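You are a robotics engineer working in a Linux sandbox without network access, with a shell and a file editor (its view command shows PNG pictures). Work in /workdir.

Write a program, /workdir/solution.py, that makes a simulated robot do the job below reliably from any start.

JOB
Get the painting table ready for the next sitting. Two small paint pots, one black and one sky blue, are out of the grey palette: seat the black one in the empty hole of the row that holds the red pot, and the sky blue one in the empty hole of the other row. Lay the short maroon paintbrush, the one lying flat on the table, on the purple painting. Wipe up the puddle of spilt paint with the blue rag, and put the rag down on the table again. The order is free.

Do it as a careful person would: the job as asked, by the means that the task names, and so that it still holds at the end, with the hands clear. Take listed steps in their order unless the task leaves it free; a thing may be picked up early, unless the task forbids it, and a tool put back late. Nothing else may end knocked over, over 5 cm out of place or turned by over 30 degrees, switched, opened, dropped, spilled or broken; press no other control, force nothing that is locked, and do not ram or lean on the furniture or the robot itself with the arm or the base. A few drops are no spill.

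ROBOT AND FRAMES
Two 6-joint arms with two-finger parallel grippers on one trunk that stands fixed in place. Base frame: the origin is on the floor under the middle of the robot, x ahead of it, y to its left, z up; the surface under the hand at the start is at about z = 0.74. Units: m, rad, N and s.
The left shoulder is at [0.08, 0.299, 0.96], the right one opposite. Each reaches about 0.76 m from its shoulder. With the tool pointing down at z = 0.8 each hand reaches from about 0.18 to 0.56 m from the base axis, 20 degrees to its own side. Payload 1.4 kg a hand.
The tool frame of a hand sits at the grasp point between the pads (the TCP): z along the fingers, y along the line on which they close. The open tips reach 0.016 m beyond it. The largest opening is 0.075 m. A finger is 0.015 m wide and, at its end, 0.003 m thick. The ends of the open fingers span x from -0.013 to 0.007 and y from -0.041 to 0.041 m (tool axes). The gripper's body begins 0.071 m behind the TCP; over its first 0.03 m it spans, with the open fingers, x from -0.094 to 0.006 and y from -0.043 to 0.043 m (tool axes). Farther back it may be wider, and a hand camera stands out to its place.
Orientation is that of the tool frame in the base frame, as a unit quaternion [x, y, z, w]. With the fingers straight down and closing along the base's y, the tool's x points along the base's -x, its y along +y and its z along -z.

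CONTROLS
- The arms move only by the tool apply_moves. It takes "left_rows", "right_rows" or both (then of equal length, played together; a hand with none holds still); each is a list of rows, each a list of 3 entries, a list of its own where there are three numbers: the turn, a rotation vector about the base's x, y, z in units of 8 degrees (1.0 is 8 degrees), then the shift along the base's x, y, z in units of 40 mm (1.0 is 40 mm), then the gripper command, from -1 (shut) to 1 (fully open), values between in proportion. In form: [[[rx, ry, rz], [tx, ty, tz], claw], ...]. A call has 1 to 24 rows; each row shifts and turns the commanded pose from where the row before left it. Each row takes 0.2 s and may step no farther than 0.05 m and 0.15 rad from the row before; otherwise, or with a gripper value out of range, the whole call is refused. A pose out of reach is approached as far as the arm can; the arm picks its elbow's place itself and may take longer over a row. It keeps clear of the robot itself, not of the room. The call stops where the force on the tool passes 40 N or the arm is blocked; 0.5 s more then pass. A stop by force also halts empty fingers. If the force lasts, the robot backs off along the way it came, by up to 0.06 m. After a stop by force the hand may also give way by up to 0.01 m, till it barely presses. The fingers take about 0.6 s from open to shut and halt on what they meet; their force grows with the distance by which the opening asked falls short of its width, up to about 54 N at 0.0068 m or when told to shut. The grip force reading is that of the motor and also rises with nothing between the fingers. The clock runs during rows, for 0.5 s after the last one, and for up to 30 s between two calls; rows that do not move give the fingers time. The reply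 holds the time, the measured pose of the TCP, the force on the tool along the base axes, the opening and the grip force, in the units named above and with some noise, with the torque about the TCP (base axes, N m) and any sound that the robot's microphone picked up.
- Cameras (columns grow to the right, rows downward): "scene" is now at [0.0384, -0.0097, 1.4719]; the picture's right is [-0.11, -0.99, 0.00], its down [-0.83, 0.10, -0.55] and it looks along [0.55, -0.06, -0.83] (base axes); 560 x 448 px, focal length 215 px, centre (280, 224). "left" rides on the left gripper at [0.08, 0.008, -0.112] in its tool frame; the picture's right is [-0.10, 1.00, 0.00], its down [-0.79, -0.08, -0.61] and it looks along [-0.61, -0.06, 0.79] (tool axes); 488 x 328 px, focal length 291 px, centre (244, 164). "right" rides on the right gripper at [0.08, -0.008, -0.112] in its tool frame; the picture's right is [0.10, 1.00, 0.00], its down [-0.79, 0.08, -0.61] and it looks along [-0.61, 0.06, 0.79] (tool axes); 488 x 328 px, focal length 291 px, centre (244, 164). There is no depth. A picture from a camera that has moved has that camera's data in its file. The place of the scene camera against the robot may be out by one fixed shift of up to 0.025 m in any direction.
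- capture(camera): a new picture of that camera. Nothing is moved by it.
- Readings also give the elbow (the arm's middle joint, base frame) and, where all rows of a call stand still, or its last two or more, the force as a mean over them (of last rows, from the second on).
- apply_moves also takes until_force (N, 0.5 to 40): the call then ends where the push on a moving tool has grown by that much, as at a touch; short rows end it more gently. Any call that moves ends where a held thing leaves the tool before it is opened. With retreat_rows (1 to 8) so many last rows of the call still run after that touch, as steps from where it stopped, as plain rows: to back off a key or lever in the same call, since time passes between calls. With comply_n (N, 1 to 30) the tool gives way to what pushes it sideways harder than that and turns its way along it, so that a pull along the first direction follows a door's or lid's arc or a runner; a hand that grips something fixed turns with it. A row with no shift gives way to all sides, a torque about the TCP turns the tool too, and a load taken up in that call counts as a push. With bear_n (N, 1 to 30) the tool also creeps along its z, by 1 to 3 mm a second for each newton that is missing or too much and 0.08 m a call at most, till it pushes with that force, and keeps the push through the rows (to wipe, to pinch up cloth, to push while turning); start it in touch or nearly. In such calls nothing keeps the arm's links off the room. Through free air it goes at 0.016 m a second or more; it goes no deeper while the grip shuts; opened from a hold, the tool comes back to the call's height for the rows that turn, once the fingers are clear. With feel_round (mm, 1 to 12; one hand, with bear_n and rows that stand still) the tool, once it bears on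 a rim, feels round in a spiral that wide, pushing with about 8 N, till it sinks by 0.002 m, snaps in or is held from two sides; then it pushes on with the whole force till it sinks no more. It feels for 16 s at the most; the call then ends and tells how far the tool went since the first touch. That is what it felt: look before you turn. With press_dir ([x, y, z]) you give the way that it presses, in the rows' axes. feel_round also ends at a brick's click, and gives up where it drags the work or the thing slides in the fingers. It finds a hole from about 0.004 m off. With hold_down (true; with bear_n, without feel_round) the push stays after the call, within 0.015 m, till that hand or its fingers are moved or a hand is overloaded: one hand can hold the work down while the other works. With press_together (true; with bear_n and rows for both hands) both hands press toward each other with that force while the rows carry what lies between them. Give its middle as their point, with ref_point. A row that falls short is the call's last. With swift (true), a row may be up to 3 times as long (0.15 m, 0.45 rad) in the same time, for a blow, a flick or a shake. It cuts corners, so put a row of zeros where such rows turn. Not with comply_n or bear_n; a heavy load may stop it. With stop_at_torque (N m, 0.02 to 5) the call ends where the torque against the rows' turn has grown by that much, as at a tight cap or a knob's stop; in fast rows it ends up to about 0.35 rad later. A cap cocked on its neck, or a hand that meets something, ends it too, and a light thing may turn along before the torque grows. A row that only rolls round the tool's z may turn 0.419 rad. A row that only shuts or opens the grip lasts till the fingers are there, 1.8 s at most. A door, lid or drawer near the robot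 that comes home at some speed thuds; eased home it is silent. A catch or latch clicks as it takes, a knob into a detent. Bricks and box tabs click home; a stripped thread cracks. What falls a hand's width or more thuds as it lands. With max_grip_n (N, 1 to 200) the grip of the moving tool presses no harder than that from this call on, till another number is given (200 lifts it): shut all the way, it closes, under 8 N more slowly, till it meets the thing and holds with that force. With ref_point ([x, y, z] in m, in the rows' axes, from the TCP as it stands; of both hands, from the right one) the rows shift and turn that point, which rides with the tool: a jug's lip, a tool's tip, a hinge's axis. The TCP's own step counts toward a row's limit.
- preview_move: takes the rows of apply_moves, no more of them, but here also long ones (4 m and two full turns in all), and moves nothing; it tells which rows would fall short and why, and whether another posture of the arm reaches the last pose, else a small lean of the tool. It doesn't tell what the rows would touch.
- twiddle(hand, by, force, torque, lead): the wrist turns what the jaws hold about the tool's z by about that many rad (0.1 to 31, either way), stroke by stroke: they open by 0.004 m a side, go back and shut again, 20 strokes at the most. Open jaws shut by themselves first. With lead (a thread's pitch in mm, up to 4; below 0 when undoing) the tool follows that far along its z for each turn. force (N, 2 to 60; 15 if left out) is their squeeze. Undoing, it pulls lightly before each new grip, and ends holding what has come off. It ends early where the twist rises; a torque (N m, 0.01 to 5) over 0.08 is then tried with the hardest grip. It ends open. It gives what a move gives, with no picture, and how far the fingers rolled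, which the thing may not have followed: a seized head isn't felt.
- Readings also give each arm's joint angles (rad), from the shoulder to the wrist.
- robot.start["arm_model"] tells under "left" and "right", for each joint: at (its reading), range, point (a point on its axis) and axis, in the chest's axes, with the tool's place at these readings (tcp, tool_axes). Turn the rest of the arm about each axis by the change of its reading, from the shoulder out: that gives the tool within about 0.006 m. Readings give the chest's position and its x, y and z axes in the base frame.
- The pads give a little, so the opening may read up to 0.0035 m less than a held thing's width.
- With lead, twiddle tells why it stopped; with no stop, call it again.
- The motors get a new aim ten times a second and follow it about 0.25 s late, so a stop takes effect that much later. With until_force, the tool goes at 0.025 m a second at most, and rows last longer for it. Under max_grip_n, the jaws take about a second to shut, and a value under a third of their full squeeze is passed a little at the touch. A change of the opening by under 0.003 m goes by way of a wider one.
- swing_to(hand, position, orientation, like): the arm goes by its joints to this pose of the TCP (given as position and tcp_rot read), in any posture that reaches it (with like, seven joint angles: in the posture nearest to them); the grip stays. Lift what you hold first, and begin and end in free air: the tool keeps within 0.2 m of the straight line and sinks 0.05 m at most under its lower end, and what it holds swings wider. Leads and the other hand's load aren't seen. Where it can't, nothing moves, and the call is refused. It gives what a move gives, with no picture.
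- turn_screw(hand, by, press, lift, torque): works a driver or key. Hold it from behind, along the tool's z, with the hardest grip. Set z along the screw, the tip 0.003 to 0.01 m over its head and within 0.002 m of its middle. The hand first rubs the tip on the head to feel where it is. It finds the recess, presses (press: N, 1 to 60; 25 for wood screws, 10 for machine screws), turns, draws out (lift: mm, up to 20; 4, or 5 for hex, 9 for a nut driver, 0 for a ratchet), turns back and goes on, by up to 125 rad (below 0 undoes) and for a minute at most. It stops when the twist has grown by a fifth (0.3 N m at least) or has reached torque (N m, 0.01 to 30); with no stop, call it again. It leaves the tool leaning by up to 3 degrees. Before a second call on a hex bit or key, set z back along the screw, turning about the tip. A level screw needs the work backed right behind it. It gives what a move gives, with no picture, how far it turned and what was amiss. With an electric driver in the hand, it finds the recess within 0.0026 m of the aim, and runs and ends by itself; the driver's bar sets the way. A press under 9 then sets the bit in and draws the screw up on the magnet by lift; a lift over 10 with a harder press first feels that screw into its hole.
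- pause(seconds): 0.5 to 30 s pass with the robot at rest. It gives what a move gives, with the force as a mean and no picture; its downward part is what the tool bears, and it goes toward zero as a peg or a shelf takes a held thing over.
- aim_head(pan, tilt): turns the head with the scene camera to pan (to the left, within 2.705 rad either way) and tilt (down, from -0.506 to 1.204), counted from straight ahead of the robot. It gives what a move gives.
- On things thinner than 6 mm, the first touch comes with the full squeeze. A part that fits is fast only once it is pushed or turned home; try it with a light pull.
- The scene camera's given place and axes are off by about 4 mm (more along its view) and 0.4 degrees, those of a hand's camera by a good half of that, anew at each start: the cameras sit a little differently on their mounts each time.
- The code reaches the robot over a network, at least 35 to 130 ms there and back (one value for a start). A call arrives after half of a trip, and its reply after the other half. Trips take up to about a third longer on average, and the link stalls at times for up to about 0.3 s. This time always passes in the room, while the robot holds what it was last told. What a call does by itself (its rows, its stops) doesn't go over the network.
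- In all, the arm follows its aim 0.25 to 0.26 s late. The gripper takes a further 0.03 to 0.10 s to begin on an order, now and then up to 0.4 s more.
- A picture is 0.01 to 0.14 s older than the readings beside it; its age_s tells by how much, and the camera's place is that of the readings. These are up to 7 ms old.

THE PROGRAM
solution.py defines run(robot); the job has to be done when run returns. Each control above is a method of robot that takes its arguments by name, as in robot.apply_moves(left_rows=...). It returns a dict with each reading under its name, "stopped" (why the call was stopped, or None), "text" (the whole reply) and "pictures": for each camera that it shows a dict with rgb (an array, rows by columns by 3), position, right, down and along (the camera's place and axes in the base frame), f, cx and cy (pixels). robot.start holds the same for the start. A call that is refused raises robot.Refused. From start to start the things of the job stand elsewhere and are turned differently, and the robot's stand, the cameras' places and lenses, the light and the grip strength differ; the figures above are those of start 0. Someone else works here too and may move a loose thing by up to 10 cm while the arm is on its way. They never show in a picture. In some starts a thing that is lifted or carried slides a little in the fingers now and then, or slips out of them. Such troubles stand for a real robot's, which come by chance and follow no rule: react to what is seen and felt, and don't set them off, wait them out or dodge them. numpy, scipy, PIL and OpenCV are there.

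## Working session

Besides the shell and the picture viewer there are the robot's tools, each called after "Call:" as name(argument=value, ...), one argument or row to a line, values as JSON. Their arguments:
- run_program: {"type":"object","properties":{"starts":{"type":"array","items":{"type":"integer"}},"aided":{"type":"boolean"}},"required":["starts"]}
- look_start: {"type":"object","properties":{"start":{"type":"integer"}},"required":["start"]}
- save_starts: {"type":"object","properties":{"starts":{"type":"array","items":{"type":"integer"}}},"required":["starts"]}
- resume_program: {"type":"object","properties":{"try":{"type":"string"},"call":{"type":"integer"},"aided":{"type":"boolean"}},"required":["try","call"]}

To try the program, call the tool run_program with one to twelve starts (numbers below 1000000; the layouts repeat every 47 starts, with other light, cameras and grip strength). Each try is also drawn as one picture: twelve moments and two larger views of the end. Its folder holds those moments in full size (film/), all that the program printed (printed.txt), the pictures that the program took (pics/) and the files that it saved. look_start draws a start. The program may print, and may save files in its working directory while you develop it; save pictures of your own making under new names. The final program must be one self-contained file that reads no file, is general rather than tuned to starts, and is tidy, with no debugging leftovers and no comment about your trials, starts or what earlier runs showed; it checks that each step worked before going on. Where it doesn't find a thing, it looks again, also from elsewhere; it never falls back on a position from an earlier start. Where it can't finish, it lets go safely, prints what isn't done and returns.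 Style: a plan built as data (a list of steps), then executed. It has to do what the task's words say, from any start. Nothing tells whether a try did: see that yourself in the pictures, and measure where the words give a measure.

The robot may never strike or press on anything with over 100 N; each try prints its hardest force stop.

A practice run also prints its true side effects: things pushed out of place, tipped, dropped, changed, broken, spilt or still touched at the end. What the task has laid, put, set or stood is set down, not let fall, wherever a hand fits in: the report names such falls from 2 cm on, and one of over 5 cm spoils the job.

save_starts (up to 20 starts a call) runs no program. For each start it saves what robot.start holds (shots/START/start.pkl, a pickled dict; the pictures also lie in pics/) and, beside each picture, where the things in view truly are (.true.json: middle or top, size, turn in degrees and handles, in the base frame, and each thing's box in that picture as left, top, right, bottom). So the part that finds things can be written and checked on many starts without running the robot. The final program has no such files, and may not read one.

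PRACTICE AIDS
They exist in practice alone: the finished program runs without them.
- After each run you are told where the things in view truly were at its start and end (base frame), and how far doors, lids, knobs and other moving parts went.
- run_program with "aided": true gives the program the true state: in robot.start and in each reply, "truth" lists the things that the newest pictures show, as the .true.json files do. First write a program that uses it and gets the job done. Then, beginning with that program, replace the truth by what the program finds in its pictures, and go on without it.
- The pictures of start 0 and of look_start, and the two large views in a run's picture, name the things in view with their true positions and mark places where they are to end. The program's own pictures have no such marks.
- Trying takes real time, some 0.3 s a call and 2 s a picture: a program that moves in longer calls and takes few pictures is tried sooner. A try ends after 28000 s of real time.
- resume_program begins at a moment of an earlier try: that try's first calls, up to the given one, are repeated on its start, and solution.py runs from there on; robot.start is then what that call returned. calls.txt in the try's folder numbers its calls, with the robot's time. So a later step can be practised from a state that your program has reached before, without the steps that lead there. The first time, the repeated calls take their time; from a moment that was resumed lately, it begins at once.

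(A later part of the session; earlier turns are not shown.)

```bash
cd /workdir && ls && ls runs | tail -5 && cat only.py resume.py && wc -l src/*.py dbg.py
```

```text
__pycache__
dbg.py
e1.py
e2.py
e3.py
e4.py
e5.py
endv.py
kin.py
lib0.py
lib1.py
mk.sh
only.py
ov.py
pics
resume.py
runs
shots
solution.py
src
src_old1
start0
t.py
tfing.py
theld.py
tmp
tools.py
tpal.py
tplan.py
tpot.py
tscene.py
009_start4
010_start0
011_start0
011_start4
012_start2
RUN,SHIFT,SEATED='012_start2',[11.8,-2.7,8.8],(0,1)
PLAN[:]=PLAN[5:]; PLAN[0].tries=2
# resume support: state from an earlier run's log
import sys; sys.path.insert(0,'/workdir'); import tools
_init=Job.__init__
def _job(self,robot):
    st=tools.load(int(RUN.split('start')[1].split('_')[0])%47); s0=dict(robot.start); robot.start={**st,**s0}
    _init(self,robot); self.camera_shift=np.array(SHIFT)/1e3; self.cameras_matched=True
    P=[x for x in tools.pics('/workdir/runs/'+RUN) if x[1]=='scene']; keep=dict(self.readings); self.readings.update(P[1][3])
    sv=Survey(self,scene_view(P[1][2],self.camera_shift,self.arms)); sv.palette; self.puddle=self.spill=sv.puddle; self.seated=set(SEATED); self.readings.update(keep)
    for a in self.arms: a.parked=True
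Job.__init__=_job
  164 src/a_geom.py
  199 src/b_view.py
  252 src/c_find.py
   48 src/d_hide.py
   78 src/d_track.py
  173 src/e_move.py
  153 src/f_plan.py
  429 src/g_job.py
   55 src/z_run.py
   77 dbg.py
 1628 total
```

```bash
cd /workdir && cat src/a_geom.py src/b_view.py src/c_find.py
```

```text
"""Gets the painting table ready: seats two pots, lays the brush on the painting, wipes up the spill."""
import copy
import itertools
import math
from dataclasses import dataclass
from functools import cached_property

import cv2
import numpy as np
from scipy import ndimage
from scipy.optimize import minimize
from scipy.spatial.transform import Rotation

# Sizes of the things (m); heights are above the table.
TABLE_Z = 0.74
POT_RIM, POT_FOOT, POT_HEIGHT = 0.019, 0.015, 0.015
CELL_PITCH, HOLE_RADIUS = 0.042, 0.0185
PALETTE_SIZE, PALETTE_TOP, SEATED_RIM = (0.256, 0.089), 0.015, 0.0185
BRUSH_LENGTH, BRUSH_THICKNESS = 0.2, 0.009
PAINTING_SIZE, PAINTING_TOP = (0.349, 0.283), 0.004

# The robot: places in the tool frame, and the plate that carries both arms in the base frame.
MAX_OPENING = 0.075
FINGER_END = np.array([(-16.0, 0, 1.7), (-4.4, 0, 14.5), (5.8, 0, 14.5), (6.5, 2.4, 14.8), (6.3, 5.6, -2.0)]) / 1000
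FINGER_ROOT = np.array([(9, 22, -45), (9, 25, -65), (-45, 0, -35), (9, 0, -70)]) / 1000
HAND_CAMERA = np.array([0.08, 0.0, -0.112])
HAND_BODY = np.array([(0.094, y, -0.12) for y in (-0.02, 0.02)] + [(0.075, 0, -0.095), (0.04, 0, -0.15)]
                     + [(x, y, -0.075) for x in (0.006, -0.094) for y in (-0.05, 0.05)]
                     + [(-0.044 + x, y, -0.17) for x in (-0.035, 0.035) for y in (-0.035, 0.035)])
PLATE_LOW, PLATE_HIGH = np.array([-0.08, -0.42, 0.87]), np.array([0.15, 0.42, 0.9])

UP = np.array([0.0, 0.0, 1.0])


class Trouble(Exception):
    """A step did not come out as planned."""


# ---------------------------------------------------------------- geometry

def turn(vector):
    return Rotation.from_rotvec(vector).as_matrix()


def turn_between(start, end):
    return Rotation.from_matrix(end @ start.T).as_rotvec()


def about(axis, angle):
    c, s = math.cos(angle), math.sin(angle)
    return np.array({"x": [[1, 0, 0], [0, c, -s], [0, s, c]],
                     "y": [[c, 0, s], [0, 1, 0], [-s, 0, c]],
                     "z": [[c, -s, 0], [s, c, 0], [0, 0, 1]]}[axis])


def heading_of(vector):
    return math.atan2(vector[1], vector[0])


def wrapped(angle):
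    return (angle + math.pi) % (2 * math.pi) - math.pi


def towards(heading):
    return np.array([math.cos(heading), math.sin(heading), 0.0])


def flat(vector):
    return np.asarray(vector) * [1.0, 1.0, 0.0]


def at_height(point, height):
    return np.array([point[0], point[1], TABLE_Z + height])


def length(vector):
    return float(np.linalg.norm(vector))


def unit(vectors):
    return vectors / (np.linalg.norm(vectors, axis=-1, keepdims=True) + 1e-12)


def circle(count):
    angles = np.arange(count) * 2 * math.pi / count
    return np.stack([np.cos(angles), np.sin(angles), np.zeros(count)], axis=1)


def tool_axes(heading, tilt=0.0, lean=0.0):
    """Fingers down, tilted forward along the heading and leaning to its left."""
    return about("z", heading) @ about("x", lean) @ about("y", math.pi - tilt)


class Chain:
    """Kinematics of one arm. Joints: heading, shoulder, elbow, wrist pitch, wrist swing, roll."""

    LOW = np.array([-2.5, -1.4, 0.35, -1.2, -1.4, -1.95])
    HIGH = np.array([2.5, 1.95, 2.7, 1.74, 1.4, 1.95])

    def __init__(self, model, chest):
        points, axes = np.array(model["point"]) + chest, np.array(model["axis"])
        centre = points[5] + axes[5] * ((points[4] - points[5]) @ axes[5])
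        self.base = np.array([points[0, 0], points[0, 1], points[1, 2]])
        self.offset = length(flat(points[1] - points[0]))
        self.upper, self.fore = length(points[3] - points[1]), length(points[4] - points[3])
        self.neck = length(centre - points[4])
        self.hand = np.array(model["tool_axes"]) @ (np.array(model["tcp"]) + chest - centre)

    def links(self, joints):
        """Shoulder, elbow, wrist, wrist centre and TCP, and the tool's axes."""
        out, slopes = towards(joints[0]), np.cumsum(joints[1:4])
        points = [self.base + self.offset * out]
        for size, slope in zip((self.upper, self.fore, self.neck), slopes):
            points.append(points[-1] + size * (math.sin(slope) * out + math.cos(slope) * UP))
        axes = about("z", joints[0]) @ about("y", slopes[2]) @ about("x", joints[4]) @ about("z", joints[5])
        return points + [points[-1] + axes @ self.hand], axes

    def pose(self, joints):
        points, axes = self.links(joints)
        return points[-1], axes

    def joints(self, positions, axes):
        """Joint angles for the tool at one or many positions; the elbow is straight where they are too far."""
        x, y, z = np.moveaxis(positions - axes @ self.hand - self.base, -1, 0)
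        heading = np.arctan2(y, x)
        c, s = np.cos(heading), np.sin(heading)
        slope = np.arctan2(c * axes[0, 2] + s * axes[1, 2], axes[2, 2]) % (2 * math.pi)
        across = [c * axes[1, k] - s * axes[0, k] for k in range(3)]
        swing, roll = -np.arcsin(np.clip(across[2], -1, 1)), np.arctan2(across[0], across[1])
        out, up = np.hypot(x, y) - self.offset - self.neck * np.sin(slope), z - self.neck * np.cos(slope)
        bend = (out ** 2 + up ** 2 - self.upper ** 2 - self.fore ** 2) / (2 * self.upper * self.fore)
        elbow = np.arccos(np.clip(bend, -1, 1))
        shoulder = np.arctan2(out, up) - np.arctan2(self.fore * np.sin(elbow), self.upper + self.fore * np.cos(elbow))
        return np.stack([heading, shoulder, elbow, slope - shoulder - elbow, swing, roll], axis=-1)

    def reaches(self, positions, axes, spare=0.0):
        """Whether the joints allow the pose, with some rad to spare, and the hand is clear of plate and table."""
        joints = self.joints(positions, axes)
        body = np.asarray(positions)[..., None, :] + HAND_BODY @ axes.T
        by_plate = (np.where([False, True, False], abs(body), body) < PLATE_HIGH + 0.008 + 0.12 * spare).all(axis=-1)
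        touching = by_plate | (body[..., 2] < TABLE_Z + 0.014 + 0.1 * min(spare, 0.1))
        return ((joints > self.LOW + spare) & (joints < self.HIGH - spare)).all(axis=-1) & ~touching.any(axis=-1)

    def above(self, position):
        """A place well over a position; it is drawn in a little where the arm would be stretched."""
        out = flat(position - self.base)
        return at_height(position - unit(out) * 0.35 * max(length(out) - 0.42, 0), 0.15)

    def can_work_at(self, position, axes, spare):
        return self.reaches(np.array([position, position + 0.04 * UP, self.above(position)]), axes, spare).all()

    def level_path(self, start, end):
        """The poses between two, on an arc about the arm's base, with heading, tilt and lean changing evenly."""
        def numbers(position, axes):
            heading, lean, tilt = Rotation.from_matrix(axes @ about("y", -math.pi)).as_euler("ZXY")
            out = flat(position - self.base)
            return np.array([length(out), heading_of(out), position[2], wrapped(heading - heading_of(out)), -tilt, lean])

        def pose_at(share):
            radius, bearing, z, heading, tilt, lean = first + share * (last - first)
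            return flat(self.base) + radius * towards(bearing) + z * UP, tool_axes(bearing + heading, tilt, lean)

        first, last = numbers(*start), numbers(*end)
        return pose_at


# ---------------------------------------------------------------- pictures

def sample(image, pixels):
    """Values at fractional pixels; nan outside the image."""
    spots = (np.asarray(pixels) - 0.5).astype(np.float32).reshape(-1, 2)
    count = len(spots)
    spots = np.pad(spots, ((0, -count % 256), (0, 0))).reshape(-1, 256, 2)
    values = cv2.remap(image, spots, None, cv2.INTER_LINEAR, borderValue=(math.nan,) * 4)
    return values.reshape(-1, *image.shape[2:])[:count].reshape(*np.shape(pixels)[:-1], *image.shape[2:])


def blur(image, sigma):
    return cv2.GaussianBlur(image, (0, 0), sigma)


def disc(radius):
    return cv2.getStructuringElement(cv2.MORPH_ELLIPSE, (2 * round(radius) + 1,) * 2)


def opponent(tone):
    """Brightness, red against green, and yellow against blue."""
    red, green, blue = np.moveaxis(tone, -1, 0)
    return np.stack([(red + green + blue) / 3, red - green, (red + green) / 2 - blue], axis=-1)


def blackness(tone):
    return np.clip((0.8 - tone.max(axis=-1)) / 0.55, 0, 1)


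def blueness(tone):
    red, green, blue = np.moveaxis(tone, -1, 0)
    return np.clip(np.minimum(blue - red, 2.5 * (green - red)) / (blue + 0.15) / 0.3, 0, 1) * (blue > 0.5)


def redness(tone):
    red, green, blue = np.moveaxis(tone, -1, 0)
    return (red - np.maximum(green, blue)) / (red + 0.1)


def is_table(tone):
    return (tone.min(axis=-1) > 0.55) & (np.ptp(tone, axis=-1) < 0.2 * tone.max(axis=-1))


class View:
    """A picture, in tones that make the table white, with its camera's pose."""

    def __init__(self, picture):
        self.rgb = np.asarray(picture["rgb"], np.float32)
        self.origin = np.array(picture["position"], float)
        self.axes = Rotation.from_matrix(np.array([picture[k] for k in ("right", "down", "along")]).T).as_matrix()
        self.f, self.centre = picture["f"], np.array([picture["cx"], picture["cy"]])
        self.hidden = np.zeros(self.rgb.shape[:2], np.uint8)
        self.tone = None

    def balance(self):
        """Takes the commonest bright colour on the table's plane for white."""
        rows, columns = np.mgrid[0:self.rgb.shape[0]:3, 0:self.rgb.shape[1]:3]
        spots = self.on_level(np.stack([columns, rows], axis=-1), 0)
        colours = self.rgb[::3, ::3]
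        useful = (np.linalg.norm(spots[..., :2] - [0.5, 0], axis=-1) < 0.55) & (self.hidden[::3, ::3] == 0)
        colours = colours[useful] if useful.sum() > 200 else colours.reshape(-1, 3)
        low, high = np.percentile(colours.min(axis=1), [60, 92])
        bright = colours[(colours.min(axis=1) >= low) & (colours.min(axis=1) <= high)]
        self.tone = self.rgb / np.maximum(np.median(bright, axis=0), 20)

    def depth(self, points):
        return (np.asarray(points) - self.origin) @ self.axes[:, 2]

    def project(self, points):
        local = (np.asarray(points) - self.origin) @ self.axes
        return self.centre + self.f * local[..., :2] / np.maximum(local[..., 2:], 1e-3)

    def on_level(self, pixels, height):
        slopes = (np.asarray(pixels) - self.centre) / self.f
        rays = slopes @ self.axes[:, :2].T + self.axes[:, 2]
        return self.origin + rays * (TABLE_Z + height - self.origin[2]) / np.minimum(rays[..., 2:], -1e-3)

    def hide_hull(self, points, margin):
        """Marks what lies behind a convex body as hidden; the margin is in pixels."""
        hull = cv2.convexHull(np.clip(self.project(points), -4000, 4000).astype(np.int32))
        cv2.fillConvexPoly(self.hidden, hull, 1)
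        cv2.polylines(self.hidden, [hull], True, 1, 2 * margin + 1)

    def seen(self, image=None):
        """The tones (or another image of the same size), nan where hidden."""
        return np.where(self.hidden[..., None] > 0, np.float32("nan"), self.tone if image is None else image)

    def corrected(self, values, pivot):
        """The view with its camera turned about the pivot by the first three values and shifted by the others."""
        other, spin = copy.copy(self), turn(values[:3])
        other.origin, other.axes = pivot + spin @ (self.origin - pivot) + values[3:], spin @ self.axes
        return other


class TopView:
    """A level plane as a view shows it, laid out square to the base frame; nan where unseen."""

    def __init__(self, view, middle, half, step, height=0.0):
        self.step, self.height = step, height
        self.corner = np.asarray(middle[:2]) - half
        columns, rows = np.meshgrid(*(np.arange(round(2 * h / step)) + 0.5 for h in np.broadcast_to(half, 2)))
        self.points = self.place(np.stack([columns, rows], axis=-1))
        image = view.seen()
        per_step = view.f * step / length(at_height(middle, height) - view.origin)
        if per_step > 1.5:
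            image = blur(image, per_step / 3)
        self.tone = sample(image, view.project(self.points))
        self.seen = np.isfinite(self.tone[..., 0])

    def place(self, pixels):
        xy = self.corner + np.asarray(pixels) * self.step
        return np.concatenate([xy, np.full(xy.shape[:-1] + (1,), TABLE_Z + self.height)], axis=-1)

    def pixel(self, points):
        return (np.asarray(points)[..., :2] - self.corner) / self.step

    def near(self, point, radius):
        return np.linalg.norm(flat(self.points - point), axis=-1) < radius

    def turned(self, image, heading):
        """The image with that heading along its rows, and the places of its pixels."""
        count = round(math.hypot(*image.shape[:2]))
        middle = np.array(image.shape[1::-1]) / 2
        spin = about("z", heading)[:2, :2]
        shift = middle - spin @ np.full(2, count / 2 - 0.5) - 0.5
        result = cv2.warpAffine(image, np.c_[spin, shift], (count, count), flags=cv2.INTER_LINEAR | cv2.WARP_INVERSE_MAP,
                                borderValue=(math.nan,) * 4)
        return result, lambda row, column: self.place(spin @ [column, row] + shift + 0.5)


def peak(image):
    row, column = np.unravel_index(np.argmax(image), image.shape)
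    return float(image[row, column]), row, column


def largest_patch(mask):
    labels, count = ndimage.label(mask)
    return labels == 1 + np.argmax(np.bincount(labels.ravel())[1:]) if count else labels > 0


def hull_of(mask):
    filled = np.zeros(mask.shape, np.uint8)
    if mask.any():
        cv2.fillConvexPoly(filled, cv2.convexHull(cv2.findNonZero(mask.astype(np.uint8))), 1)
    return filled > 0


def grown(mask, radius):
    """The mask widened by so many pixels, or narrowed where they are below zero."""
    return (cv2.dilate if radius > 0 else cv2.erode)(mask.astype(np.uint8), disc(abs(radius))) > 0


def fit_edges(image, outline, start, spread, reaches):
    """Fits a model to the edges of an image (nan where hidden; with one channel, higher inside than outside).

    outline(values) gives pixels and their outward normals. The values are drawn to their start as the spread
    tells. Returns the values, and for each point whether it is in sight and whether it lies on an edge.
    """
    values = np.array(start, float)
    for reach in reaches:
        pixels, normals = outline(values)
        steps = np.arange(-reach - 0.75, reach + 0.76, 0.25)
        profiles = sample(image, pixels[:, None] + steps[:, None] * normals[:, None])
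        falls = np.nan_to_num(profiles[:, :-6] - profiles[:, 6:])
        slopes = falls.clip(0) if image.ndim == 2 else np.linalg.norm(falls, axis=-1)
        in_sight = np.isfinite(profiles[:, abs(steps) < 1 + reach / 3]).reshape(len(pixels), -1).all(axis=1)
        steps = steps[3:-3]
        crests = np.zeros_like(slopes)
        crests[:, 1:-1] = slopes[:, 1:-1] * (slopes[:, 1:-1] >= slopes[:, 2:]) * (slopes[:, 1:-1] >= slopes[:, :-2])
        best = np.argmax(np.sqrt(crests) * np.exp(-0.5 * (steps / (0.7 * reach)) ** 2), axis=1)
        strength = np.clip(crests[np.arange(len(best)), best] / 0.1, 0, 1) * in_sight
        found = steps[best]
        nudges = np.diag(spread) * 0.02
        jacobian = np.stack([((outline(values + d)[0] - pixels) * normals).sum(axis=1) / 0.02 for d in nudges], axis=1)
        change = np.zeros(len(values))
        for width in (reach, reach / 2, reach / 4, reach / 5):
            weights = strength / (1 + ((found - jacobian @ change) / max(width, 0.6)) ** 2) ** 2 / max(reach / 2, 1) ** 2
            change = np.linalg.solve(jacobian.T @ (jacobian * weights[:, None]) + np.eye(len(values)),
                                     jacobian.T @ (weights * found) + (start - values) / spread)
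        values = values + change * spread
    return values, in_sight, (abs(found - jacobian @ change) < 1.0) & (strength > 0.3)


def edge_image(view):
    """Colours for finding edges, without the small glints."""
    dull = cv2.morphologyEx(view.tone, cv2.MORPH_OPEN, np.ones((3, 3), np.uint8))
    return view.seen(blur(opponent(dull) * np.float32([1, 1.5, 1.5]), 0.6))


def cup_outline(view, rim, radius, depth=0.0, axes=np.eye(3), count=32):
    """Pixels and outward normals of the outline of a cup that tapers like a pot from its rim down to a depth."""
    spokes = circle(count) @ axes.T
    foot_radius = radius - (POT_RIM - POT_FOOT) * depth / POT_HEIGHT
    top, foot = view.project([rim + radius * spokes, rim - depth * axes[:, 2] + foot_radius * spokes])
    normals = unit(np.roll(top, -1, axis=0) - np.roll(top, 1, axis=0))[:, ::-1] * [-1, 1]
    lower = ((foot - top) * normals).sum(axis=1) > 0
    return np.where(lower[:, None], foot, top), normals


# ---------------------------------------------------------------- finding things

CELLS = np.array([((i - 2.5) * CELL_PITCH, j * CELL_PITCH, 0) for i in range(6) for j in (-0.5, 0.5)])
LANDS = np.array([((i - 2) * CELL_PITCH, j * 0.039, 0) for i in range(5) for j in (-1, 0, 1)]
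                 + [(i * 0.122, j * 0.037, 0) for i in (-1, 1) for j in (-1, 0, 1)])
SPOTS = np.array([(a, b, SEATED_RIM - 0.001) for a in np.arange(-0.138, 0.139, 0.006)
                  for b in np.arange(-0.048, 0.049, 0.006)])
RED_ROW, OTHER_ROW = 1, 0
BEYOND = np.array([(i * 3.5 * CELL_PITCH, j * CELL_PITCH, 0) for i in (-1, 1) for j in (-0.5, 0.5)])


@dataclass(frozen=True, eq=False)
class Paint:
    """The colour of a pot: how much a tone is like it, the opponent colours that set it off, and a sure response."""
    likeness: object
    contrast: np.ndarray
    sure: float


BLACK = Paint(blackness, np.float32([-1, 0, 0]), 0.9)
SKY_BLUE = Paint(blueness, np.float32([0, -0.4, -0.6]), 0.68)


@dataclass
class Palette:
    """Its pose, the tones of its cells against its own grey, its colours at the spots, and its empty cells."""
    middle: np.ndarray
    heading: float
    tones: np.ndarray = None
    looks: np.ndarray = None
    empty: tuple = ()

    def place(self, local):
        return self.middle + np.asarray(local) @ about("z", self.heading).T

    def cell(self, index, height=PALETTE_TOP):
        return self.place(CELLS[index] + height * UP)

    def covers(self, points, margin):
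        local = (points - self.middle) @ about("z", self.heading)
        return (abs(local[..., :2]) < np.array(PALETTE_SIZE) / 2 + margin).all(axis=-1)


@dataclass
class Bar:
    """Something long and flat: a middle, the heading of its long side, and its length and width."""
    middle: np.ndarray
    heading: float
    size: tuple

    def ends(self):
        return self.middle + np.outer([-0.5, 0.5], towards(self.heading)) * self.size[0]

    def margin(self, points):
        """How far the points lie inside the edges."""
        local = (np.asarray(points) - self.middle) @ about("z", self.heading)
        return (np.array(self.size) / 2 - abs(local[..., :2])).min(axis=-1)


def work_area(view, step, height=0.0):
    """The top view of all that the arms can reach, and where the table is in it."""
    top = TopView(view, (0.55, 0.0), np.array([0.45, 0.8]), step, height)
    bare = grown(grown(is_table(np.nan_to_num(top.tone)), -0.012 / step), 0.012 / step)
    labels, count = ndimage.label(bare)
    sizes = np.bincount(labels.ravel()) * step ** 2
    sizes[0] = 0
    top.table = hull_of(sizes[labels] > 0.02)
    return top


def broad_things(top, margin):
    """Where something clearly broader than a pot covers the table, with a margin round it."""
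    covered = ndimage.binary_fill_holes(~is_table(np.nan_to_num(top.tone)) & top.seen & grown(top.table, -0.01 / top.step))
    return grown(grown(covered | (top.seen & ~top.table), -0.028 / top.step), (0.028 + margin) / top.step)


def find_palette(view):
    """Two rows of six round cells that stand out from an even grey land between them."""
    top = work_area(view, 0.002, SEATED_RIM)
    colours = opponent(top.tone)
    cells = blur(colours, 0.005 / top.step)
    vivid = np.nan_to_num(np.hypot(cells[..., 1], cells[..., 2])) * top.table
    rows, columns = np.nonzero((vivid == ndimage.maximum_filter(vivid, 15)) & (vivid > 0.2))
    order = np.argsort(-vivid[rows, columns])[:25]
    seeds = top.place(np.stack([columns[order], rows[order]], axis=1) + 0.5)

    def score(poses):
        spin = np.exp(1j * poses[:, 2:])

        def look(image, local):
            xy = poses[:, :1] + 1j * poses[:, 1:2] + spin * (local[:, 0] + 1j * local[:, 1])
            return sample(image, top.pixel(np.stack([xy.real, xy.imag], axis=-1)))

        land = look(colours, LANDS)
        grey = np.median(np.nan_to_num(land), axis=1, keepdims=True)
        uneven = np.nan_to_num(np.linalg.norm(land - grey, axis=-1), nan=0.3).clip(0, 0.3).mean(axis=1)
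        contrast = np.nan_to_num(np.linalg.norm(look(cells, CELLS) - grey, axis=-1)).clip(0, 0.45)
        left_out = np.nan_to_num(np.linalg.norm(look(cells, BEYOND)[..., 1:], axis=-1)).clip(0, 0.3).mean(axis=1)
        tint = np.linalg.norm(grey[:, 0, 1:], axis=1)
        return np.sqrt(contrast * 0.45).mean(axis=1) - 1.5 * uneven - tint - 0.5 * left_out

    poses = np.array([[*(seed - about("z", heading) @ cell)[:2], heading] for heading in np.arange(0, 2 * math.pi, 0.05)
                      for seed in seeds for cell in CELLS[::2]])
    if not len(poses):
        return None
    scale = np.array([0.003, 0.003, 0.03])
    fits = [minimize(lambda v: -score(v[None] * scale)[0], pose / scale, method="Nelder-Mead",
                     options={"initial_simplex": pose / scale + np.r_[np.eye(3), [[0, 0, 0]]], "xatol": 0.05})
            for pose in poses[np.argsort(-score(poses))[:8]]]
    best = min(fits, key=lambda fit: fit.fun)
    x, y, heading = best.x * scale
    for half_turn in (0, math.pi):
        palette = Palette(at_height((x, y), 0), heading + half_turn)
        tones = np.median(sample(top.tone, top.pixel(palette.place(CELLS[:, None] + 0.011 * circle(12)))), axis=1)
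        if -best.fun > 0.1 and redness(tones).max() > 0.4 and np.argmax(redness(tones)) % 2 == RED_ROW:
            palette.tones = tones / np.nanmedian(sample(top.tone, top.pixel(palette.place(LANDS))), axis=0)
            palette.looks = sample(colours, top.pixel(palette.place(SPOTS)))
            palette.score = -best.fun
            return palette
    return None


def hole_in_row(palette, row):
    """The cell of a row that is most like a darker shade of the palette's own grey, and how unlike that it is."""
    shades = opponent(palette.tones[row::2])
    unlike = np.linalg.norm((shades - [0.68, 0.01, 0.02]) * [0.5, 1, 1.5], axis=1)
    palette.unlike = unlike
    return 2 * int(np.argmin(unlike)) + row, unlike.min()


def ring_response(top, feature):
    """How well a pot's rim at each place shows the feature all round, and the ground beside it does not."""
    image = np.nan_to_num(feature).astype(np.float32)
    rows, columns = image.shape

    def around(source, radius, spoke):
        shift = np.float32([[1, 0, -radius * spoke[0] / top.step], [0, 1, -radius * spoke[1] / top.step]])
        return cv2.warpAffine(source, shift, (columns, rows))

    rim = np.array([np.maximum.reduce([around(image, r, s) for r in (0.012, 0.0145, 0.017)]) for s in circle(16)])
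    ground = np.array([around(image, 0.027, s) for s in circle(16)])
    return np.sort(rim - ground, axis=0)[3:12].mean(axis=0) + 0.3 * (rim - ground).mean(axis=0)


def find_pot(top, paint, allowed):
    """How well the likeliest place shows a pot of that colour, and the middle of its rim."""
    response = blur(ring_response(top, paint.likeness(top.tone)), 0.0015 / top.step)
    score, row, column = peak(response * (allowed & top.seen))
    return score, top.place(np.array([column, row]) + 0.5)


def find_brush(top, allowed, least, headings=np.arange(0, math.pi, 0.03)):
    """A thin line that is darker by at least so much than the ground on both sides; its size is what shows of it."""
    light = np.where(allowed, blur(top.tone.mean(axis=-1), 0.0012 / top.step), np.float32("nan"))
    side, run = round(0.009 / top.step), round(0.6 * BRUSH_LENGTH / top.step)
    best = (0,)
    for heading in headings:
        image, place = top.turned(light, heading)
        ground = np.minimum(np.roll(image, side, axis=0), np.roll(image, -side, axis=0))
        ridge = np.nan_to_num(((ground - image) / np.maximum(ground, 0.5)).clip(-0.1, 0.45) * (ground > 0.4))
        score, row, column = peak(cv2.blur(ridge, (run, 1)))
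        if score > best[0]:
            best = (score, heading, place(row, column))
    top.score = best[0]
    if best[0] < least:
        return None
    heading, middle = best[1:]
    along = np.arange(-0.17, 0.17, top.step)
    across = np.arange(-0.012, 0.0121, 0.001)
    for _ in range(2):
        axes = about("z", heading)
        strip = sample(light, top.pixel(middle + along[:, None, None] * axes[:, 0] + across[:, None] * axes[:, 1]))
        ground = np.minimum(strip[:, :3].mean(axis=1), strip[:, -3:].mean(axis=1))[:, None]
        dark = np.nan_to_num((ground - strip) / np.maximum(ground, 0.5))[:, 5:-5]
        on = largest_patch(ndimage.binary_closing(dark.max(axis=1) > 0.13, np.ones(round(0.025 / top.step))))
        weights = (dark[on] - 0.08).clip(0, 0.25)
        if on.sum() * top.step < 0.06:
            return None
        offsets = weights @ across[5:-5] / (weights.sum(axis=1) + 1e-6)
        centre = (along[on][0] + along[on][-1]) / 2
        slope, offset = np.polyfit(along[on] - centre, offsets, 1, w=weights.max(axis=1))
        middle, heading = middle + axes @ [centre, offset, 0], heading + slope
    return Bar(middle, heading, (on.sum() * top.step, BRUSH_THICKNESS))


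def whole_brush(top, part):
    """The brush of which a part shows; the rest is where that part runs out of sight."""
    missing = max(BRUSH_LENGTH - part.size[0], 0)
    beyond = Bar(part.middle, part.heading, (part.size[0] + 2 * min(missing + 0.01, 0.06), 0)).ends()
    hidden = np.isnan(sample(top.tone, top.pixel(beyond))[:, 0]).astype(float)
    shift = (hidden[1] - hidden[0]) * missing / 2
    return Bar(part.middle + shift * towards(part.heading), part.heading, (BRUSH_LENGTH, BRUSH_THICKNESS))


def find_painting(top):
    """The rectangle of the painting's size that holds most of what is purple or patterned."""
    colours = np.nan_to_num(opponent(top.tone))
    red, green, blue = np.moveaxis(top.tone, -1, 0)
    purple = blur((np.minimum(red, blue) - green) / (green + 0.1), 1.0)
    pattern = blur(np.linalg.norm(colours - blur(colours, 2.0), axis=-1), 1.5)
    painted = np.maximum(purple / 0.05, pattern / 0.05 - 0.3).clip(0, 1) * (blur(colours[..., 0], 2.0) > 0.6)
    evidence = np.where(top.table, painted - 0.45, -0.45).astype(np.float32) * top.seen
    box = tuple(round(s / top.step) for s in PAINTING_SIZE)
    best = (0,)
    for heading in np.arange(0, math.pi, 0.025):
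        image, place = top.turned(evidence, heading)
        score, row, column = peak(cv2.blur(np.nan_to_num(image), box))
        if score > best[0]:
            best = (score, heading, place(row, column))
    top.score = best[0]
    top.painted = painted
    return Bar(best[2], best[1], PAINTING_SIZE) if best[0] > 0.12 else None


def rag_mask(top):
    """The largest broad patch of dark blue."""
    red, green, blue = np.moveaxis(np.nan_to_num(blur(top.tone, 0.002 / top.step)), -1, 0)
    denim = (blue < 0.8) & (blue > 1.2 * red + 0.01) & (blue - green > 0.6 * (green - red)) & (green > 0.95 * red)
    solid = ndimage.binary_fill_holes(grown(grown(denim, 0.006 / top.step), -0.006 / top.step))
    return largest_patch(grown(grown(solid, -0.017 / top.step), 0.017 / top.step))


def warmth(top):
    """How much browner than the table nearby each place is."""
    red, green, blue = np.moveaxis(blur(top.tone, 0.002 / top.step), -1, 0)
    tints = np.stack([red - green, green - blue], axis=-1) / (red[..., None] + 0.05)
    bare = (np.nan_to_num(abs(tints).max(axis=-1), nan=1) < 0.04).astype(np.float32)[..., None]
    usual = blur(np.nan_to_num(tints) * bare, 0.08 / top.step) / (blur(bare, 0.08 / top.step)[..., None] + 1e-3)
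    return np.nan_to_num((tints - usual).min(axis=-1) * (red > 0.4))


def find_puddle(top, allowed):
    """The places within the largest outline of brown paint; where it mirrors a lamp, little else shows its colour."""
    warm, tone = warmth(top), np.nan_to_num(top.tone)
    grooves = cv2.morphologyEx(tone[..., 2], cv2.MORPH_BLACKHAT, disc(0.006 / top.step))
    wet = ((warm > 0.015) | ((grooves > 0.08) & (warm > 0.003))) & allowed
    wet = ndimage.binary_fill_holes(grown(grown(wet, 0.004 / top.step), -0.004 / top.step))
    labels, count = ndimage.label(grown(grown(wet, -0.013 / top.step), 0.013 / top.step))
    patches = [patch for patch in (labels == i + 1 for i in range(count))
               if np.percentile(warm[grown(patch, 2)], 97) > 0.04 and np.percentile(tone[patch, 0], 10) > 0.45
               and is_table(tone[grown(patch, 8) & ~grown(patch, 3)]).mean() > 0.5]
    best = max(patches, key=np.sum, default=None)
    return None if best is None else top.points[best]


def find_drops(top):
    """Where a close view shows the strong brown of paint that is still wet."""
    red, green, blue = np.moveaxis(np.nan_to_num(blur(top.tone, 0.0006 / top.step)), -1, 0)
    brown = (red - green > 0.17 * red) & (green - blue > 0.12 * red) & (red > 0.25)
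    return grown(grown(grown(grown(brown, 0.002 / top.step), -0.002 / top.step), -0.001 / top.step), 0.001 / top.step)
```

```bash
cd /workdir && cat src/d_hide.py src/d_track.py src/e_move.py
```

```text
def scene_view(picture, shift, arms):
    """The scene camera's picture, from its place so shifted, with what the robot itself covers hidden."""
    view = View(picture)
    view.origin += shift
    view.hide_hull(list(itertools.product(*zip(PLATE_LOW, PLATE_HIGH))), 1)
    ball = unit(np.array(list(itertools.product((-1, 0, 1), repeat=3))))
    for arm in arms:
        position, axes = arm.pose
        (shoulder, elbow, wrist, centre, _), _ = arm.chain.links(arm.chain.joints(position, axes))
        palm = position + axes @ [-0.044, 0, -0.09]
        for a, b, radius in ((shoulder, elbow, 0.05), (elbow, wrist, 0.055), (wrist, centre, 0.06), (centre, palm, 0.06),
                             (palm, position, 0.055), (palm, position + axes @ HAND_CAMERA, 0.025)):
            view.hide_hull(np.r_[a + radius * ball, b + radius * ball], 2)
    view.balance()
    return view


def tool_pose(reply, side):
    return np.array(reply[f"{side}_position"], float), Rotation.from_quat(reply[f"{side}_tcp_rot"]).as_matrix()


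def on_finger(points, opening, sign):
    """Points of one finger in the tool frame; they are given from its inner face outward."""
    return (points + [0, opening / 2, 0]) * [1, sign, 1]


def camera_offset(view, position, axes, opening):
    """How far, in the tool frame, a hand's camera sits from its given place, by the outline of the fingers; or None."""
    def outline(offset):
        pixels, normals = [], []
        for sign in (-1, 1):
            corners = view.project(position + (on_finger(FINGER_END, opening, sign) - offset) @ axes.T)
            for a, b, count in zip(corners, corners[1:], (10, 6, 3, 12)):
                pixels.append(np.linspace(a, b, 2 * count + 1)[1::2])
                normals.append(np.tile(unit(b - a)[::-1] * [sign, -sign], (count, 1)))
        return np.concatenate(pixels), np.concatenate(normals)

    darkness = blur(view.rgb.mean(axis=-1), 0.6) / -170
    offset, _, on_edge = fit_edges(darkness, outline, np.zeros(3), np.full(3, 0.004), (14, 10, 6, 4, 2, 2))
    return offset if on_edge.mean() > 0.8 else None


def hide_gripper(view, position, axes, opening):
    for sign in (-1, 1):
        view.hide_hull(position + on_finger(np.r_[FINGER_END, FINGER_ROOT], opening, sign) @ axes.T, 4)
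    view.hide_hull(position + np.array(list(itertools.product((0.009, -0.1), (-0.08, 0.08), (-0.06, -0.075)))) @ axes.T, 4)


def palette_outline(view, palette):
    """The rims of the seated pots and the edges of the empty holes."""
    rings = [cup_outline(view, palette.cell(i), HOLE_RADIUS, count=64) if i in palette.empty
             else cup_outline(view, palette.cell(i, SEATED_RIM), POT_RIM, SEATED_RIM - PALETTE_TOP, count=24)
             for i in range(len(CELLS))]
    return [np.concatenate(part) for part in zip(*rings)]


def match_palette(view, palette, pivot, start, reach):
    """The correction of the view (turn and shift) with which the palette's known colours match the picture."""
    spots, known = palette.place(SPOTS), np.isfinite(palette.looks[:, 0])
    spots, looks = spots[known], palette.looks[known]
    per_metre = view.f / length(palette.middle - view.origin)
    image = view.seen(blur(opponent(view.tone), max(0.002 * per_metre, 1.0)))

    def score(values, offsets=np.zeros((1, 3))):
        found = sample(image, view.corrected(values, pivot).project(spots - offsets[:, None]))
        seen = np.isfinite(found[..., :1])
        count = seen.sum(axis=1, keepdims=True) + 1e-6
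        a, b = (np.where(seen, c - (np.nan_to_num(c) * seen).sum(axis=1, keepdims=True) / count, 0) * [1, 1.5, 1.5]
                for c in (found, looks[None]))
        match = (a * b).sum(axis=(1, 2)) / np.sqrt((a * a).sum(axis=(1, 2)) * (b * b).sum(axis=(1, 2)) + 1e-9)
        return match * np.minimum(count[:, 0, 0] / (0.3 * len(spots)), 1) ** 0.5

    steps = np.arange(-reach, reach + 0.001, 0.008)
    offsets = np.array([(x, y, 0) for x in steps for y in steps])
    guesses = []
    for spin in (0,) if reach < 0.03 else (0, -0.1, 0.1):
        values = start + [0, 0, spin, 0, 0, 0]
        scores = score(values, offsets).reshape(len(steps), -1)
        tops = np.flatnonzero(scores == ndimage.maximum_filter(scores, 3))
        guesses += [(scores.flat[i], values + np.r_[0, 0, 0, offsets[i]]) for i in tops]
    scale = np.array([0.03, 0.03, 0.03, 0.004, 0.004, 0.006])
    fits = [minimize(lambda v: 0.004 * ((v - start / scale)[[0, 1, 5]] ** 2).sum() - score(v * scale)[0], guess / scale,
                     method="Nelder-Mead", options={"initial_simplex": guess / scale + np.r_[np.eye(6), np.zeros((1, 6))],
                                                    "xatol": 0.1, "fatol": 0.002})
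            for _, guess in sorted(guesses, key=lambda guess: -guess[0])[:4]]
    best = min(fits, key=lambda fit: fit.fun)
    return best.x * scale


def locate_palette(view, palette, pivot, start, reach):
    """The correction of the view that puts most of the palette's rings on edges in the picture, or None."""
    image, spread = edge_image(view), np.array([0.025, 0.025, 0.025, 0.005, 0.005, 0.005])
    guesses = [match_palette(view, palette, pivot, start, reach), start]
    guesses += [guess + np.r_[0, 0, 0, 0.005 * sign * view.axes[:, 2]] for guess in guesses for sign in (-1, 1)]
    fits = [fit_edges(image, lambda v: palette_outline(view.corrected(v, pivot), palette), guess, spread, (10, 7, 5, 3, 2, 2))
            for guess in guesses]
    values, in_sight, on_edge = max(fits, key=lambda fit: fit[2].sum() - 0.4 * fit[1].sum())
    view.info = (np.argmax([fit[2].sum() - 0.4 * fit[1].sum() for fit in fits]), in_sight.sum(), on_edge.sum())
    return values if on_edge.sum() > max(50, 0.5 * in_sight.sum()) else None


def locate_pot(view, paint, near, reach, lean=0.05):
    """The middle of the rim and the axes of a pot within reach of a place that leans by about so much, or None."""
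    top = TopView(view, near, reach + 0.035, 0.0015, near[2] - TABLE_Z)
    score, rim = find_pot(top, paint, top.near(near, reach))
    radius = view.f * POT_RIM / length(rim - view.origin)
    values, in_sight, on_edge = fit_edges(
        edge_image(view) @ paint.contrast, lambda v: cup_outline(view, rim + v[:3], POT_RIM, 0, turn([*v[3:], 0]), 96),
        np.zeros(5), np.repeat([0.012, lean], (3, 2)), np.geomspace(max(0.4 * radius, 4), 2, 7))
    view.info = (score, in_sight.sum(), on_edge.sum())
    if score < 0.3 or on_edge.sum() < max(25, 0.5 * in_sight.sum()):
        return None
    return rim + values[:3], turn([*values[3:], 0])


def locate_brush(view, brush, grip):
    """The brush moved sideways and turned onto the line that the view shows at the grip's place, or None."""
    top = TopView(view, grip, 0.13, 0.0015, brush.middle[2] - TABLE_Z)
    line = find_brush(top, top.seen, 0.15, brush.heading + np.arange(-0.24, 0.25, 0.03))
    view.info = (top.score, line)
    if line is None or line.margin(grip) < -0.03 or abs((grip - line.middle) @ towards(line.heading)) > line.size[0] / 2:
        return None
    along = towards(line.heading)
    return Bar(line.middle + along * ((brush.middle - line.middle) @ along), line.heading, brush.size)


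# ---------------------------------------------------------------- moving

FAST, CARRY, GENTLE = 0.048, 0.022, 0.008
LIFT = 0.036
PARKED = np.array([0.6, -0.8, 1.6, 0.77, 0.0, 0.0])


class Arm:
    """One arm: keeps track of its commanded pose (the aim) and turns paths into rows."""

    def __init__(self, robot, side, readings):
        self.robot, self.side, self.readings = robot, side, readings
        self.chain = Chain(robot.start["arm_model"][side], np.array(robot.start["chest position"]))
        self.aim = self.pose
        self.claw = 1.0
        self.parked = False
        self.taken_from = None
        self.camera_offsets = []

    @property
    def pose(self):
        return tool_pose(self.readings, self.side)

    @property
    def position(self):
        return self.pose[0]

    @property
    def opening(self):
        return self.readings[f"{self.side}_gripper_width"]

    @property
    def support(self):
        """The upward force on the tool."""
        return self.readings[f"{self.side}_ft_force"][2]

    @property
    def slack(self):
        """How far friction can leave the tool from its aim; beyond that the arm presses on something."""
        return 0.004 + 0.028 * length(flat(self.position - self.chain.base))

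    def look(self):
        """A view from the hand's camera, with what the gripper covers hidden."""
        view = View(self.robot.capture(camera=self.side)["pictures"][self.side])
        offset = camera_offset(view, *self.pose, self.opening) if self.opening > 0.05 else None
        if offset is not None:
            self.camera_offsets.append(offset)
        if self.camera_offsets:
            view.origin += self.pose[1] @ np.median(self.camera_offsets, axis=0)
        hide_gripper(view, *self.pose, self.opening)
        view.balance()
        return view

    def play(self, poses, **options):
        """Moves through the poses, one row each."""
        self.parked = False
        for first in range(0, len(poses), 24):
            chunk = poses[first:first + 24]
            rows = [[(turn_between(a[1], b[1]) / math.radians(8)).tolist(), ((b[0] - a[0]) / 0.04).tolist(), self.claw]
                    for a, b in zip([self.aim] + chunk, chunk)]
            self.readings.update(self.robot.apply_moves(**{f"{self.side}_rows": rows}, **options))
            self.aim = chunk[-1]
            if self.readings["stopped"] or length(self.aim[0] - self.position) > 0.06:
                self.aim = self.pose
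                raise Trouble(f"the {self.side} arm was stopped: {self.readings['stopped']}")

    def follow(self, pose_at, speed):
        """Moves along a path, starting and ending gently, at most so many metres a row."""
        for count in itertools.count(1):
            shares = np.linspace(0, 1, count + 1)
            poses = [pose_at(share) for share in 0.5 * shares + 0.25 * (1 - np.cos(math.pi * shares))]
            if all(length(b[0] - a[0]) < speed and length(turn_between(a[1], b[1])) < min(0.145, 6 * speed)
                   for a, b in zip(poses, poses[1:])):
                return self.play(poses[1:])

    def swing(self, joints):
        start = self.chain.joints(*self.aim)
        self.follow(lambda share: self.chain.pose(start + share * (joints - start)), FAST)

    def glide(self, position, speed=CARRY):
        start, axes = self.aim
        self.follow(lambda share: (start + share * (position - start), axes), speed)

    def carry(self, position, axes, speed=CARRY):
        self.follow(self.chain.level_path(self.aim, (position, axes)), speed)

    def stroke(self, corners, speed=0.018):
        """Moves at an even speed from corner to corner."""
        start, axes = self.aim
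        legs = [np.linspace(a, b, math.ceil(length(b - a) / speed) + 1)[1:] for a, b in zip([start, *corners], corners)]
        self.play([(position, axes) for position in np.concatenate(legs)])

    def settle(self, position, tolerance=0.0012, rounds=4):
        """Corrects the aim till the readings are at the position; friction leaves the least error from above."""
        for gain in (1.0, 0.8, 0.8, 0.8)[:rounds]:
            error = position - self.position
            if length(flat(error)) < tolerance and abs(error[2]) < 1.5 * tolerance:
                break
            lead = self.aim[0] - self.position - (1 - gain) * error
            self.glide(position + lead.clip(-self.slack, self.slack), 2 * GENTLE)

    def touch_down(self, position, past=0.015):
        """Comes down in small steps toward and at most so far past a position, till the hand stops following."""
        heights, free = [self.position[2]], min(self.support, 6)
        while self.position[2] > position[2] - past and self.position[2] - self.aim[0][2] < self.slack + 0.004:
            self.glide(self.aim[0] + 0.5 * flat(position - self.position).clip(-0.002, 0.002) - 0.003 * UP, GENTLE)
            heights.append(self.position[2])
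            stalled = len(heights) > 2 and heights[-3] - heights[-1] < 0.0018
            if (stalled and heights[-1] - self.aim[0][2] > 0.65 * self.slack) or self.support > max(free, 0) + 10:
                break

    def ease(self):
        """Takes most of the pressure off what the hand has come down on."""
        self.glide(flat(self.aim[0]) + max(self.position[2] - 0.3 * self.slack, self.aim[0][2]) * UP, 2 * GENTLE)

    def rise(self, distance, speed=CARRY):
        """Lifts the hand from where it has got to."""
        self.glide(flat(self.aim[0]) + (self.position[2] + distance) * UP, speed)

    def set_fingers(self, opening):
        self.claw = float(np.clip(2 * opening / MAX_OPENING - 1, -1, 1))

    def grip(self, opening, force=200):
        self.set_fingers(opening)
        self.play([self.aim] * 3, max_grip_n=force)

    def close_on(self, name, least, most, force):
        """Shuts the fingers, and checks that what they hold is between so many metres wide."""
        self.taken_from = self.position, self.aim[1]
        self.grip(0, force)
        if not least < self.opening < most:
            self.taken_from = None
            raise Trouble(f"the fingers missed {name}")

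    def release(self, opening):
        """Opens the fingers and lifts them clear."""
        self.taken_from = None
        self.grip(opening)
        self.rise(0.03)

    def set_down(self, position, axes):
        """Carries what the hand holds to a place, low over the table, and lowers it till it bears."""
        self.rise(max(position[2] + LIFT - self.position[2], 0))
        self.carry(position + LIFT * UP, axes)
        self.settle(position + 0.008 * UP, 0.003, 1)
        self.touch_down(position)
        self.ease()

    def let_go(self):
        """Puts back whatever is still in the hand, and backs away."""
        place, self.taken_from = self.taken_from, None
        if place is not None and self.opening > 0.0015:
            self.set_down(*place)
        if not self.parked:
            self.release(max(self.opening + 0.012, 0.025))

    def leave_park(self, position, axes):
        """Turns toward a place while folded up, then comes down over it."""
        over = self.chain.joints(self.chain.above(position), axes)
        self.swing(np.r_[over[0], PARKED[1:]])
        self.swing(over)
        self.glide(position, FAST * 0.7)

    def park(self):
        """Folds the arm up and turns it aside, out of the scene camera's sight."""
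        if not self.parked:
            if self.position[2] < TABLE_Z + 0.13:
                self.glide(self.chain.above(self.aim[0]), FAST * 0.7)
            self.swing(np.r_[self.chain.joints(*self.aim)[0], PARKED[1:]])
            self.swing(PARKED * [1 if self.side == "left" else -1, 1, 1, 1, 1, 1])
            self.parked = True
```

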